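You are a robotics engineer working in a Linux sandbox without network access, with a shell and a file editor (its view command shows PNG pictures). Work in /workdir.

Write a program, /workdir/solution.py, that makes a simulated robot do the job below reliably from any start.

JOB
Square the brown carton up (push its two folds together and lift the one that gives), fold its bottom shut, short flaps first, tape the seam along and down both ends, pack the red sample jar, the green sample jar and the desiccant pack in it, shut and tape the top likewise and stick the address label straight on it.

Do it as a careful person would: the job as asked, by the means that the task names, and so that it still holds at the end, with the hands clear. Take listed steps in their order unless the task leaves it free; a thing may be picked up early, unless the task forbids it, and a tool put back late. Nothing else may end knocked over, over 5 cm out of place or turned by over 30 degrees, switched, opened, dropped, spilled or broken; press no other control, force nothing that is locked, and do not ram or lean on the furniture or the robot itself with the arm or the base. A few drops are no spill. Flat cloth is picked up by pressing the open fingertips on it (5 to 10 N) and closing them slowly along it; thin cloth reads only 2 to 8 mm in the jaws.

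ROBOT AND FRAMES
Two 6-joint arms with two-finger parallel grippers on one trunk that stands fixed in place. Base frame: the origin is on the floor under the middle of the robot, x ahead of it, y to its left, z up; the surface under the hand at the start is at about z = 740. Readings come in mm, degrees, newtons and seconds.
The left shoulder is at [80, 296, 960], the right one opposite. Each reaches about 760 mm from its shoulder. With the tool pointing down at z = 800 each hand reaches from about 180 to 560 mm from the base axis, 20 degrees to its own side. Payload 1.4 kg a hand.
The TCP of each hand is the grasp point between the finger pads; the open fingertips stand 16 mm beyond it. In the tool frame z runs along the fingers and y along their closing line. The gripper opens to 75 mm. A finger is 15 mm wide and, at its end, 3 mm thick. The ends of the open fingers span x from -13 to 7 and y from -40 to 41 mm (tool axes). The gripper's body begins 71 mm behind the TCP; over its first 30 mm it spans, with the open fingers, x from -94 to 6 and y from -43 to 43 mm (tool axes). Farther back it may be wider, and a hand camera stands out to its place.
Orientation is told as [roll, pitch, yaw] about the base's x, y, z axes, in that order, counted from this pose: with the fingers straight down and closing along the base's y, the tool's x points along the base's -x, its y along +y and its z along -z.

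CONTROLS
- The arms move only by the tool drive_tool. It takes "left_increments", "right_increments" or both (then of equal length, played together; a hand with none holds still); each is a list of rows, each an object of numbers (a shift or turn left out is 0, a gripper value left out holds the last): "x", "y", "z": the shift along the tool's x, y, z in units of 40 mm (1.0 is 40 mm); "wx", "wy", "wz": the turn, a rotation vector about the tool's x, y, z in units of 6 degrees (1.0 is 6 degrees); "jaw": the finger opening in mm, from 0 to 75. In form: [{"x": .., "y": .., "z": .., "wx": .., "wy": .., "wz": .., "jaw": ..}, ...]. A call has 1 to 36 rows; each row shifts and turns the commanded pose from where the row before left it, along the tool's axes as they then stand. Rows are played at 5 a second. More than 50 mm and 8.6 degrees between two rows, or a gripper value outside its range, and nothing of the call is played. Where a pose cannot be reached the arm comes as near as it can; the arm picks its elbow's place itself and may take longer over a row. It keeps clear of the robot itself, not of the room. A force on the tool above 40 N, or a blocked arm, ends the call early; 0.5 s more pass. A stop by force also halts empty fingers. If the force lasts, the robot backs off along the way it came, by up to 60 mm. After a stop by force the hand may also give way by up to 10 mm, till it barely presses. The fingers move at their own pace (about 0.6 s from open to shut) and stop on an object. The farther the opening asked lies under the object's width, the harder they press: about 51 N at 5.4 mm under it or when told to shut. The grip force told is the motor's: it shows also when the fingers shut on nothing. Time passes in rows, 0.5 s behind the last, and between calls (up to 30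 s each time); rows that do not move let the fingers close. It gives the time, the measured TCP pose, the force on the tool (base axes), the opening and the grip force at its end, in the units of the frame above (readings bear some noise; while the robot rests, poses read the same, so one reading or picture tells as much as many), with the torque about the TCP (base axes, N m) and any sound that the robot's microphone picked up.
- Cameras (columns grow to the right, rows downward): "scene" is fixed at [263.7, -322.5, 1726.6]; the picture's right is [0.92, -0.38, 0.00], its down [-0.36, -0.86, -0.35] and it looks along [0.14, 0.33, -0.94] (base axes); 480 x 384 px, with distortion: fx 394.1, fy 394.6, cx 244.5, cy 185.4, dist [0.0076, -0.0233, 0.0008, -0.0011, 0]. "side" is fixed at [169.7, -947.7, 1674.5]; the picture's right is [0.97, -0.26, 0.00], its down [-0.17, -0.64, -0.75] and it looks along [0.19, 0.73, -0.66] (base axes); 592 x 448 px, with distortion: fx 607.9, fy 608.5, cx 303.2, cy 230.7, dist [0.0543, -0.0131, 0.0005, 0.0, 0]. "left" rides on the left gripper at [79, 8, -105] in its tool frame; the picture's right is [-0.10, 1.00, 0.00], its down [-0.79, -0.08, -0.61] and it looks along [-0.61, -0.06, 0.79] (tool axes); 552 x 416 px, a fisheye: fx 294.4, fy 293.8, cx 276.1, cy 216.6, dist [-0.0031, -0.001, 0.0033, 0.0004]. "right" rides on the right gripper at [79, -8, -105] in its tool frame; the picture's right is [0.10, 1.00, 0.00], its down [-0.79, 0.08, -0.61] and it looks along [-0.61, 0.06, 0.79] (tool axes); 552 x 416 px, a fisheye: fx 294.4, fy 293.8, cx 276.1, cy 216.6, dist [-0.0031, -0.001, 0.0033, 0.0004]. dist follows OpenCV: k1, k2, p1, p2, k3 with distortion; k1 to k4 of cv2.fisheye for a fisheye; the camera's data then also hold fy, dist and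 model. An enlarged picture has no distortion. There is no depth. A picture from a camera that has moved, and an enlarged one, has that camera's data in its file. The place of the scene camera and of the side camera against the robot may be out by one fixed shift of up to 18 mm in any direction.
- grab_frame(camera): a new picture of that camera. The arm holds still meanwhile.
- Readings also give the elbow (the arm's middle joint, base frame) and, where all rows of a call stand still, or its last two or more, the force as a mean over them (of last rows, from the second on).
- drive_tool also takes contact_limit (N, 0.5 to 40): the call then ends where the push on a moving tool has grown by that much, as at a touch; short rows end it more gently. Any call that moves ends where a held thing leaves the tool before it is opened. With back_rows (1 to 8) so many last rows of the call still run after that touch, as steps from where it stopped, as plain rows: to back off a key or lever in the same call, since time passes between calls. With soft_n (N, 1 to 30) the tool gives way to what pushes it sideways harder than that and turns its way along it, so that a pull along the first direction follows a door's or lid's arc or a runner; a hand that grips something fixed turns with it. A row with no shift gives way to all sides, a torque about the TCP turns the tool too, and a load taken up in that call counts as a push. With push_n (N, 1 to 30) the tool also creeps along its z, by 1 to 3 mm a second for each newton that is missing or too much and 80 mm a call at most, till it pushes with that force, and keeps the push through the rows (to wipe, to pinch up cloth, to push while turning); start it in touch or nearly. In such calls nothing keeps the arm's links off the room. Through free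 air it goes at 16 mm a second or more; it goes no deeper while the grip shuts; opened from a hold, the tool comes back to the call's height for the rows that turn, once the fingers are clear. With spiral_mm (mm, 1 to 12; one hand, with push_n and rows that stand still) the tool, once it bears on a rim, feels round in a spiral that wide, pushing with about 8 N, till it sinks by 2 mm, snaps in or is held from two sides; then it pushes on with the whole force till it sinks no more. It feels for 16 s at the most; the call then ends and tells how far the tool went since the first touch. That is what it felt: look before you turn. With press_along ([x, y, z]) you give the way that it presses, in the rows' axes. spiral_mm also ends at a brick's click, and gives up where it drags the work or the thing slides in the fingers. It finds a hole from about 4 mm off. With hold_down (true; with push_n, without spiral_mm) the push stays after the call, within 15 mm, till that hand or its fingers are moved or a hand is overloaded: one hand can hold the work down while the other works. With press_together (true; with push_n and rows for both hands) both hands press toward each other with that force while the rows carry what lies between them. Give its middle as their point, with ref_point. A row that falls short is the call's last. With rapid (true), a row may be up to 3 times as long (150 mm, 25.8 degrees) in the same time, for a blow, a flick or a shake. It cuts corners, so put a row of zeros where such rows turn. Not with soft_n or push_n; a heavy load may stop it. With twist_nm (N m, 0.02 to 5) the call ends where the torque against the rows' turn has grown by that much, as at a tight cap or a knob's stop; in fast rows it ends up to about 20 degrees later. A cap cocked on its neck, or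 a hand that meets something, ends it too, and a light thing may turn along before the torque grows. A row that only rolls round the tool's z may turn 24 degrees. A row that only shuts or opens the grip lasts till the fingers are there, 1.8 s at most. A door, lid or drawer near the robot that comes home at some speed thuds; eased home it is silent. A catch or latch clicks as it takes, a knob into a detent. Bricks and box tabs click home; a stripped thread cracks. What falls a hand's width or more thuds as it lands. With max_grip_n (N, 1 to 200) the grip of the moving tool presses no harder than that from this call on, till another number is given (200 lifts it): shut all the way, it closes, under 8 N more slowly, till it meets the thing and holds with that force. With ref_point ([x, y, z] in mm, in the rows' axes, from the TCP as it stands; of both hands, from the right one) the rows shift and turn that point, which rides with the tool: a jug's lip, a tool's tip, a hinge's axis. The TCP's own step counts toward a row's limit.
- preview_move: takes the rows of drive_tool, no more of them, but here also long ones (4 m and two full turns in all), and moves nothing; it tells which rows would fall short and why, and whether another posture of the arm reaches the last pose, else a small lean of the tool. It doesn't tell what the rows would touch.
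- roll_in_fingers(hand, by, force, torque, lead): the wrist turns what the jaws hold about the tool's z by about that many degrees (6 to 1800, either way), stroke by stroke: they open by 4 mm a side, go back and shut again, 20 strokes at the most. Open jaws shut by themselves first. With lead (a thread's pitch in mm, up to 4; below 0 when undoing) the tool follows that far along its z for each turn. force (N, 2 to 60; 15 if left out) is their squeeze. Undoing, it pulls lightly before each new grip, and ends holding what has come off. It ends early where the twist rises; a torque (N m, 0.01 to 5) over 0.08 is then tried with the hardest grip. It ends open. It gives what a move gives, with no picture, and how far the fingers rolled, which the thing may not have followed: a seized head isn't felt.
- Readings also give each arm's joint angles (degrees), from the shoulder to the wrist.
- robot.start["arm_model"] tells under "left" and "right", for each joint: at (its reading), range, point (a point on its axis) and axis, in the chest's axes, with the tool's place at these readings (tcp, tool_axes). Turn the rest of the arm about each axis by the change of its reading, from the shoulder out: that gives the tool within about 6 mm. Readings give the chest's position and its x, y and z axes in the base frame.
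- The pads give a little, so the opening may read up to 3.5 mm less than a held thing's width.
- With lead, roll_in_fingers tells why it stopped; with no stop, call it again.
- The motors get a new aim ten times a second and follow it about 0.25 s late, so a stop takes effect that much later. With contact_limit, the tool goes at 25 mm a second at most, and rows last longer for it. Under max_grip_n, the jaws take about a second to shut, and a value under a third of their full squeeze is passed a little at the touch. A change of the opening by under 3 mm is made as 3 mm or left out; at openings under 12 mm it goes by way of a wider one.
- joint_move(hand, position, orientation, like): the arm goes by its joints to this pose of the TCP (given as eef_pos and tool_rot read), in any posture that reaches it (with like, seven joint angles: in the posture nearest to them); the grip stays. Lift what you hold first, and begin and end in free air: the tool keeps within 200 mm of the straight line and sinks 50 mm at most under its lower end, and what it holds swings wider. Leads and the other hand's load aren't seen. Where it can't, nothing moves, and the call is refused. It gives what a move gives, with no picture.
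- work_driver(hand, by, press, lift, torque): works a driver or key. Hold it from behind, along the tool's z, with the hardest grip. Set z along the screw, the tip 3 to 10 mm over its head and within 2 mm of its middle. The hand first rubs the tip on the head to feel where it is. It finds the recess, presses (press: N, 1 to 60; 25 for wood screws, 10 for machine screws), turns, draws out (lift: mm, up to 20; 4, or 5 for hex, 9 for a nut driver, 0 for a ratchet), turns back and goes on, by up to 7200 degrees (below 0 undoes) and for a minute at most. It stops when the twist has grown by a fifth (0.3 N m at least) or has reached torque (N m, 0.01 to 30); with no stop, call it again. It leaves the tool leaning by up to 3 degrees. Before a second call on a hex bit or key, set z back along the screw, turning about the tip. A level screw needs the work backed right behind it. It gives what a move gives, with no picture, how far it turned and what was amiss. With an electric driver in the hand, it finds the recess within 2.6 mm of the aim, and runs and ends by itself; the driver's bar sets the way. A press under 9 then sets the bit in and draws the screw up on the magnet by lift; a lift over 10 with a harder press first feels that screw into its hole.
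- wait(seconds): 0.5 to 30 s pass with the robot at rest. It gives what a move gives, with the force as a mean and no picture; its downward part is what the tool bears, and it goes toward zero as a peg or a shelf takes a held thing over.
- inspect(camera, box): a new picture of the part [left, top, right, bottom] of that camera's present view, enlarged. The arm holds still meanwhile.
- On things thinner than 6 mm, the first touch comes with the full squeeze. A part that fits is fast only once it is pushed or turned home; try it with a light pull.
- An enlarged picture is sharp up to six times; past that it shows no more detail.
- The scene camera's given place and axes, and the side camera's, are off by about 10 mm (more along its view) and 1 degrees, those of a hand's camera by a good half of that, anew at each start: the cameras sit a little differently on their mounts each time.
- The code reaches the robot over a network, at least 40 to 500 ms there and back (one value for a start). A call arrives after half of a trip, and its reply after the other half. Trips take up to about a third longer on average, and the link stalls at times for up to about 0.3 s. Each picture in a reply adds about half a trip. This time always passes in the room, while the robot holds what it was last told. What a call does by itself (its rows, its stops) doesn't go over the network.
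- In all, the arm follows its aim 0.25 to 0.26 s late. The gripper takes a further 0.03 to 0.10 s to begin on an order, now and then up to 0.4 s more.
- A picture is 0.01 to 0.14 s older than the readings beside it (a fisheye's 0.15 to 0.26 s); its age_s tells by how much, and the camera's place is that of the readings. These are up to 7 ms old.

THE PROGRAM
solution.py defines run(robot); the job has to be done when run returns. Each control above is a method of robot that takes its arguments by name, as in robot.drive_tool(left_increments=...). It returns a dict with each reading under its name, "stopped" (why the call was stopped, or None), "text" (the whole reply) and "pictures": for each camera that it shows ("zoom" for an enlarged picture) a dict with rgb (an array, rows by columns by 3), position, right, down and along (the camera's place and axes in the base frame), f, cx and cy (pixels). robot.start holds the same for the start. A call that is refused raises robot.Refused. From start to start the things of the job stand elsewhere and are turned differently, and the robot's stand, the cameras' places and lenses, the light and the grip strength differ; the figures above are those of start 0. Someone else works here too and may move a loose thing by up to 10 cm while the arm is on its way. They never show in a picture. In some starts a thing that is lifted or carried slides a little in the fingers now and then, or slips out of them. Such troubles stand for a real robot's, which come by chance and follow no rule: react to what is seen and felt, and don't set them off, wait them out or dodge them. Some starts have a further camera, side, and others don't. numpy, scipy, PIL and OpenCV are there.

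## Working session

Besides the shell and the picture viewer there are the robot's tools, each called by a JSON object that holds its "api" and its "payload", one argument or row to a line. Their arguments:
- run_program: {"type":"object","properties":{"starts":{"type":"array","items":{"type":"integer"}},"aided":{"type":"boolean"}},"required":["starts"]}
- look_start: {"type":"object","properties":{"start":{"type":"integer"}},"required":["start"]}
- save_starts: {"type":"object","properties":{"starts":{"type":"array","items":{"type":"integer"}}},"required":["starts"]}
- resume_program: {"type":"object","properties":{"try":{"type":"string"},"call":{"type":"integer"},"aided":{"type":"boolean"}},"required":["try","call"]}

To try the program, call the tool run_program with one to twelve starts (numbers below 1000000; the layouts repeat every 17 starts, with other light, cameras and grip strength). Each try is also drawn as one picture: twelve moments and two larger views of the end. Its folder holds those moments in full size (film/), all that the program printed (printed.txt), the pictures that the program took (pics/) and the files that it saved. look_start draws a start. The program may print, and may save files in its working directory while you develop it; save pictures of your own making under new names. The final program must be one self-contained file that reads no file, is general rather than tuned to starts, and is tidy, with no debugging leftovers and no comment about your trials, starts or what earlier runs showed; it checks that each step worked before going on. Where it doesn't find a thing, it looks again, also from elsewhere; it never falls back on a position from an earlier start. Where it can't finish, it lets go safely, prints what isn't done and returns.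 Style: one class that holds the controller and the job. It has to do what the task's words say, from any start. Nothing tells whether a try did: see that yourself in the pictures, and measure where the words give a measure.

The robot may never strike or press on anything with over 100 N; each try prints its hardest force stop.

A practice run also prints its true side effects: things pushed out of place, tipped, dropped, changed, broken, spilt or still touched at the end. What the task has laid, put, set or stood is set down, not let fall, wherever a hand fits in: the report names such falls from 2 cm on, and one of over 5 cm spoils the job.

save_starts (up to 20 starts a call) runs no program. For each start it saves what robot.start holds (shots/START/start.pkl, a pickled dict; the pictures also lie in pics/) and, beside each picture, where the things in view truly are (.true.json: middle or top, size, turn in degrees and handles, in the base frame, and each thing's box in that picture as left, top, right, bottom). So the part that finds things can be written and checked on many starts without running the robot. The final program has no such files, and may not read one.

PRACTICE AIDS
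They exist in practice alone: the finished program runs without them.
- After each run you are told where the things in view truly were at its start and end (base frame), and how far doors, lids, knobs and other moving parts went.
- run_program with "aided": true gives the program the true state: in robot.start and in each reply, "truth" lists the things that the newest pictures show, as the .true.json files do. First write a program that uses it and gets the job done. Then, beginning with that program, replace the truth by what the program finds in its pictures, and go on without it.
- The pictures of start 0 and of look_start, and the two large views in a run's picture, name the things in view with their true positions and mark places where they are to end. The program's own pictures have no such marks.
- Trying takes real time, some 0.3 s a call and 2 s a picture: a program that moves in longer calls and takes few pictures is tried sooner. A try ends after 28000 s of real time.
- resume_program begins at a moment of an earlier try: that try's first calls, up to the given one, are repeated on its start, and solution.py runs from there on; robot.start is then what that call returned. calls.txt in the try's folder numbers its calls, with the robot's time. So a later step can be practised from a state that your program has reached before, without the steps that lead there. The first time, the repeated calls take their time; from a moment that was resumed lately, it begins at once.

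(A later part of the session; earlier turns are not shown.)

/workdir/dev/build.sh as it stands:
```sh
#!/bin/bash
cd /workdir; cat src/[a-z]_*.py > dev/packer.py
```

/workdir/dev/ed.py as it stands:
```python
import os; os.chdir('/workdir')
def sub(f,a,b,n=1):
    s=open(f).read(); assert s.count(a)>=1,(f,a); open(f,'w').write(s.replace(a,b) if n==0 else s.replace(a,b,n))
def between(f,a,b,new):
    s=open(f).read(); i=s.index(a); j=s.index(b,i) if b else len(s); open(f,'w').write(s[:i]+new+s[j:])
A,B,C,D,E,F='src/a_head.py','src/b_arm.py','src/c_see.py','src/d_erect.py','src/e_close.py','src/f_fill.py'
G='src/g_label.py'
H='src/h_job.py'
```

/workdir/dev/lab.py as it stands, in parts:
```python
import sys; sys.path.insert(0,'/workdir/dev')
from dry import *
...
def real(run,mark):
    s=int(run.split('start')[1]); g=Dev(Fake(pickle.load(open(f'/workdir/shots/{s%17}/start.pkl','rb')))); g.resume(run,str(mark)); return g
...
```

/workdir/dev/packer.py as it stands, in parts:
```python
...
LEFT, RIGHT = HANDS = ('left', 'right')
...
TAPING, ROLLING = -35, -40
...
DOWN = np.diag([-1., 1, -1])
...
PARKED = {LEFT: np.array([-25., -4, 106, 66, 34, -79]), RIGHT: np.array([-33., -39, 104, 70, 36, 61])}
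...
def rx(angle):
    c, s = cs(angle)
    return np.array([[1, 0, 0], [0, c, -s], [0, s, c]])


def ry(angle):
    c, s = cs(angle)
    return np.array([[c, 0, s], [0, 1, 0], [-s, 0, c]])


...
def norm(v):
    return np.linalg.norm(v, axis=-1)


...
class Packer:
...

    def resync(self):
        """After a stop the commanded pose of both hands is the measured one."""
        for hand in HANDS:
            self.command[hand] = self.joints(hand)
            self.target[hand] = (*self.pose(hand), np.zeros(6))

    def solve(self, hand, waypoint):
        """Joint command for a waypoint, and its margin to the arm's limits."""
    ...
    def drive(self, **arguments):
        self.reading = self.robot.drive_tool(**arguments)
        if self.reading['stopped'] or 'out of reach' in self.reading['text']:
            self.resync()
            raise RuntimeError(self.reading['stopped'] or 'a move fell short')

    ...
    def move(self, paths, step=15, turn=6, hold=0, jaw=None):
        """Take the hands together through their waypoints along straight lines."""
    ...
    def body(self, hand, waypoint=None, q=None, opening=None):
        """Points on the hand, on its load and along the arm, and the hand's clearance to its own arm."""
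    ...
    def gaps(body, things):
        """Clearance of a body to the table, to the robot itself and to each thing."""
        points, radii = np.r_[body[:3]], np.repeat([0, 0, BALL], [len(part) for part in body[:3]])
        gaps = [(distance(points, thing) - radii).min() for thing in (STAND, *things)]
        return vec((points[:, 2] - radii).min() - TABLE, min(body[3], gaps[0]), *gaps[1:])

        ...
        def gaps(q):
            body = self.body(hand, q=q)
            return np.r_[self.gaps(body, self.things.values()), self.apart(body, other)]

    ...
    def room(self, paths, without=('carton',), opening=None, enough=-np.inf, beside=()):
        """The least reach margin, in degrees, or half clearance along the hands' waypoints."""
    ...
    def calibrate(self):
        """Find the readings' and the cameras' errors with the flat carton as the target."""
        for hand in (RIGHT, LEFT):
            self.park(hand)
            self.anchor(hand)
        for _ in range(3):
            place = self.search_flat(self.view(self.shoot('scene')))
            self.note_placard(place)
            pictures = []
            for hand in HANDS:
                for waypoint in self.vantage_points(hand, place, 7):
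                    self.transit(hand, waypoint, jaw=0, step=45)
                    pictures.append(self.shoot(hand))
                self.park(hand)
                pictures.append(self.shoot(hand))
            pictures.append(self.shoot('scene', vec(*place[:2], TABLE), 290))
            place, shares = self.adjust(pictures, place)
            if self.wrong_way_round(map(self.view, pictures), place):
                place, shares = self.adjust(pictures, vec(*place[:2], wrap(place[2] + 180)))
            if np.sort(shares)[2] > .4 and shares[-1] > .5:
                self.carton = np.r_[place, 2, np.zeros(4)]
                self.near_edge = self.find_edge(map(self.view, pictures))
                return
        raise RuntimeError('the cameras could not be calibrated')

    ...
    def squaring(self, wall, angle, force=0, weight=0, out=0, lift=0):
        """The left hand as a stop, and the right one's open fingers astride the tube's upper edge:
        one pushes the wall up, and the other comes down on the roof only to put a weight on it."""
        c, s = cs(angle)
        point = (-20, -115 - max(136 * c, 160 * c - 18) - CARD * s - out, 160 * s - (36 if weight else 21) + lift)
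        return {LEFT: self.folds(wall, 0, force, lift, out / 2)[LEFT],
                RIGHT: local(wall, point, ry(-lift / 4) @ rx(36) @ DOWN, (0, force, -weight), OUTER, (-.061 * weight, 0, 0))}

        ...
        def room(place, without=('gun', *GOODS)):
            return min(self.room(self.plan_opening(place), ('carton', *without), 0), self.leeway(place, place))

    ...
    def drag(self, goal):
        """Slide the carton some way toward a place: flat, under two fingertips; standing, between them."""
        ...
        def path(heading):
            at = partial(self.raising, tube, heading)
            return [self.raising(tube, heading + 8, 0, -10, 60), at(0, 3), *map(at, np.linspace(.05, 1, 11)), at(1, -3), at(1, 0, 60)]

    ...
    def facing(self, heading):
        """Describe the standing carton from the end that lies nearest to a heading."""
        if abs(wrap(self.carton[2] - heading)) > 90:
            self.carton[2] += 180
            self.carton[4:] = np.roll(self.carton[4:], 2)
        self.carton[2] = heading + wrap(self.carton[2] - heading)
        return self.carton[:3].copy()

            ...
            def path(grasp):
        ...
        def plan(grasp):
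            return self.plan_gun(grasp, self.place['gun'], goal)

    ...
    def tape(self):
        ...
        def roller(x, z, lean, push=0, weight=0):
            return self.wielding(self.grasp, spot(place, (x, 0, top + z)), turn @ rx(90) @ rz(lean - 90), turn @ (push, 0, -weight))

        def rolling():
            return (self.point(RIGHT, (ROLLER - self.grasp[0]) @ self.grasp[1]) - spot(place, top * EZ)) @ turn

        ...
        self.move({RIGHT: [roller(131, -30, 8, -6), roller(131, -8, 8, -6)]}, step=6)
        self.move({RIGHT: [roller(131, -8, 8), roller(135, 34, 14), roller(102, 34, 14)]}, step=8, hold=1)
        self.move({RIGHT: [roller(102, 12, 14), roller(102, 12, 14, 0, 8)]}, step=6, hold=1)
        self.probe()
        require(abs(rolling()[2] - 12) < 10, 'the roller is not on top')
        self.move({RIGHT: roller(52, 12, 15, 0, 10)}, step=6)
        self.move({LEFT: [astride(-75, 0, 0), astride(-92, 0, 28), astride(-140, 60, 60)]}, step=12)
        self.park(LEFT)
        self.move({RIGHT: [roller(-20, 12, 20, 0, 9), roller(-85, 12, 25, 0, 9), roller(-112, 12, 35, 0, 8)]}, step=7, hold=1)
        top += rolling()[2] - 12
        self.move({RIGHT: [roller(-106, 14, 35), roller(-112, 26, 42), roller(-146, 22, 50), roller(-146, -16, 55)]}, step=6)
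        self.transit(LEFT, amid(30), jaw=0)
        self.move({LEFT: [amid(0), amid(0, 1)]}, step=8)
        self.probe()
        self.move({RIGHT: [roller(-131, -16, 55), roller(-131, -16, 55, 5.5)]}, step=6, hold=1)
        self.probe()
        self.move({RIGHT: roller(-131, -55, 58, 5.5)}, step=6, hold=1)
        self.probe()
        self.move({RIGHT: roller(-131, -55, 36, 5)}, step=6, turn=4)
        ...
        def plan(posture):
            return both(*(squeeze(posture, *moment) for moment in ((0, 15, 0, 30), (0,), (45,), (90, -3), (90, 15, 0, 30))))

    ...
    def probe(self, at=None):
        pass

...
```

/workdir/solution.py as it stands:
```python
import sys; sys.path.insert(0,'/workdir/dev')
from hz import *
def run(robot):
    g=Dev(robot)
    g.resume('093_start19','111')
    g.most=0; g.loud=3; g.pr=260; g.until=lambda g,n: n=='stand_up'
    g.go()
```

```bash
cd /workdir; python3 - <<'E'
import sys; sys.path.insert(0,'/workdir/dev')
from ed import *
sub(E,"""        self.move({RIGHT: [roller(-20, 12, 20, 0, 9), roller(-85, 12, 25, 0, 9), roller(-112, 12, 35, 0, 8)]}, step=7, hold=1)
        top += rolling()[2] - 12
""","""        self.move({RIGHT: [roller(-20, 12, 20, 0, 9), roller(-55, 12, 25, 0, 9), roller(-88, 12, 35, 0, 8)]}, step=7, hold=1)
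        astray = rolling() - (-88, 0, 12)
        self.move({RIGHT: roller(-109 - astray[0], 12, 35, 0, 8)}, step=6, hold=1)
        self.probe()
        top += astray[2]
""")
sub(B,'''    def resync(self):
        """After a stop the commanded pose of both hands is the measured one."""
        for hand in HANDS:
''','''    def resync(self, hands=HANDS):
        """After a stop the commanded pose is the measured one."""
        for hand in hands:
''')
sub(B,"""        if self.reading['stopped'] or 'out of reach' in self.reading['text']:
            self.resync()
""","""        halted = [hand for hand in HANDS if self.reading['stopped'] or hand + ' hand out of reach' in self.reading['text']]
        if halted:
            self.resync(halted)
""")
sub(H,"""        for hand in HANDS:
            if norm(self.command[hand] - PARKED[hand]) > 8:""","""        for hand in (RIGHT, LEFT):
            if norm(self.command[hand] - PARKED[hand]) > 8:""")
sub(D,"ry(-lift / 4) @ rx(36) @ DOWN","ry(-lift / 4) @ rx(36 if weight else 25) @ DOWN")
sub(D,"160 * c - 18)","160 * c - 12)")
E
grep -n "out of reach" dev/fake.py | cut -c1-200; bash dev/build.sh; cat > /tmp/a.py <<'E'
import sys,os,glob,re; sys.path.insert(0,"/workdir/dev")
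from lab import *
import packer
for run,m in (('093_start17',562),('093_start24',549)):
    g=real(run,m); now=g.facing(TAPING); print(run,now,g.stations[TAPING])
    def best(options,plan,good=8,least=0,**s):
        R=[]
        for o in options:
            P=plan(o); (h,p),=P.items(); names=[n for n in g.things if n!='carton']
            G=np.array([g.gaps(g.body(h,w,opening=0),[g.things[n] for n in names]) for w in p]).min(0)
            R.append((round(g.room(P,**s)),h,np.round(o),[round(g.solve(h,w)[1]) for w in p],dict((n,round(x)) for n,x in zip(['table','self']+names,G) if x<25)))
        for r in sorted(R,key=lambda r:-r[0])[:5]: print('  ',*r)
        return options[0]
    g.best=best; g.approach=lambda *a:1/0
    try: g.drag(g.stations[TAPING])
    except ZeroDivisionError: pass
E
python3 /tmp/a.py
```

```text
093_start17 [496.9 -99.  -24.9] [ 455. -130.  -35.]
   -4 left [-100.   55.] [14, 2, 28, 19] {'feeder': -8}
   -4 left [-85.  55.] [33, 31, 36, 33] {'feeder': -8}
   -4 left [-75.  55.] [40, 37, 43, 40] {'feeder': -8}
   -4 left [-65.  55.] [48, 44, 52, 48] {'feeder': -8}
   -9 left [-65.  78.] [35, 33, 32, 35] {'table': 10, 'feeder': -18}
   29 right [60. 55.] [38, 34, 35, 32] {}
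   26 right [80. 55.] [28, 26, 27, 26] {}
   22 right [60. 65.] [30, 25, 27, 22] {}
   19 right [40. 55.] [36, 32, 23, 19] {}
   17 right [80. 65.] [18, 17, 17, 17] {}
093_start24 [ 483.9 -168.6  -36.2] [ 455. -150.  -35.]
   -4 left [-91.  55.] [33, 23, 35, 32] {'feeder': -9}
   -4 left [-71.  55.] [50, 47, 50, 46] {'feeder': -8}
   -5 left [-81.  55.] [42, 39, 42, 39] {'feeder': -10}
   -5 left [-71.  78.] [39, 37, 32, 35] {'table': 10, 'feeder': -10}
   -6 left [-71.  65.] [45, 41, 45, 41] {'feeder': -13}
   29 right [54. 55.] [38, 34, 33, 31] {}
   26 right [74. 55.] [29, 26, 29, 28] {}
   25 right [54. 65.] [30, 25, 28, 26] {}
   18 right [34. 55.] [29, 25, 22, 18] {}
   17 right [74. 65.] [19, 17, 20, 19] {}
```

```bash
cd /workdir && wc -l src/*.py && cat dev/stub.sh && cat dev/build.sh
```

```text
  277 src/a_head.py
  289 src/b_arm.py
  440 src/c_see.py
  220 src/d_erect.py
  343 src/e_close.py
  126 src/f_fill.py
   78 src/g_label.py
   90 src/h_job.py
    5 src/z_tail.py
 1868 total
#!/bin/bash
# stub.sh RUN MARK ['python statements before go']
cat > /workdir/solution.py <<X
import sys; sys.path.insert(0,'/workdir/dev')
from hz import *
def run(robot):
    g=Dev(robot)
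    $( [ "$1" != - ] && echo "g.resume('$1','$2')" )
    $3
    g.go()
X
cd /workdir; bash dev/build.sh
#!/bin/bash
cd /workdir; cat src/[a-z]_*.py > dev/packer.py
```

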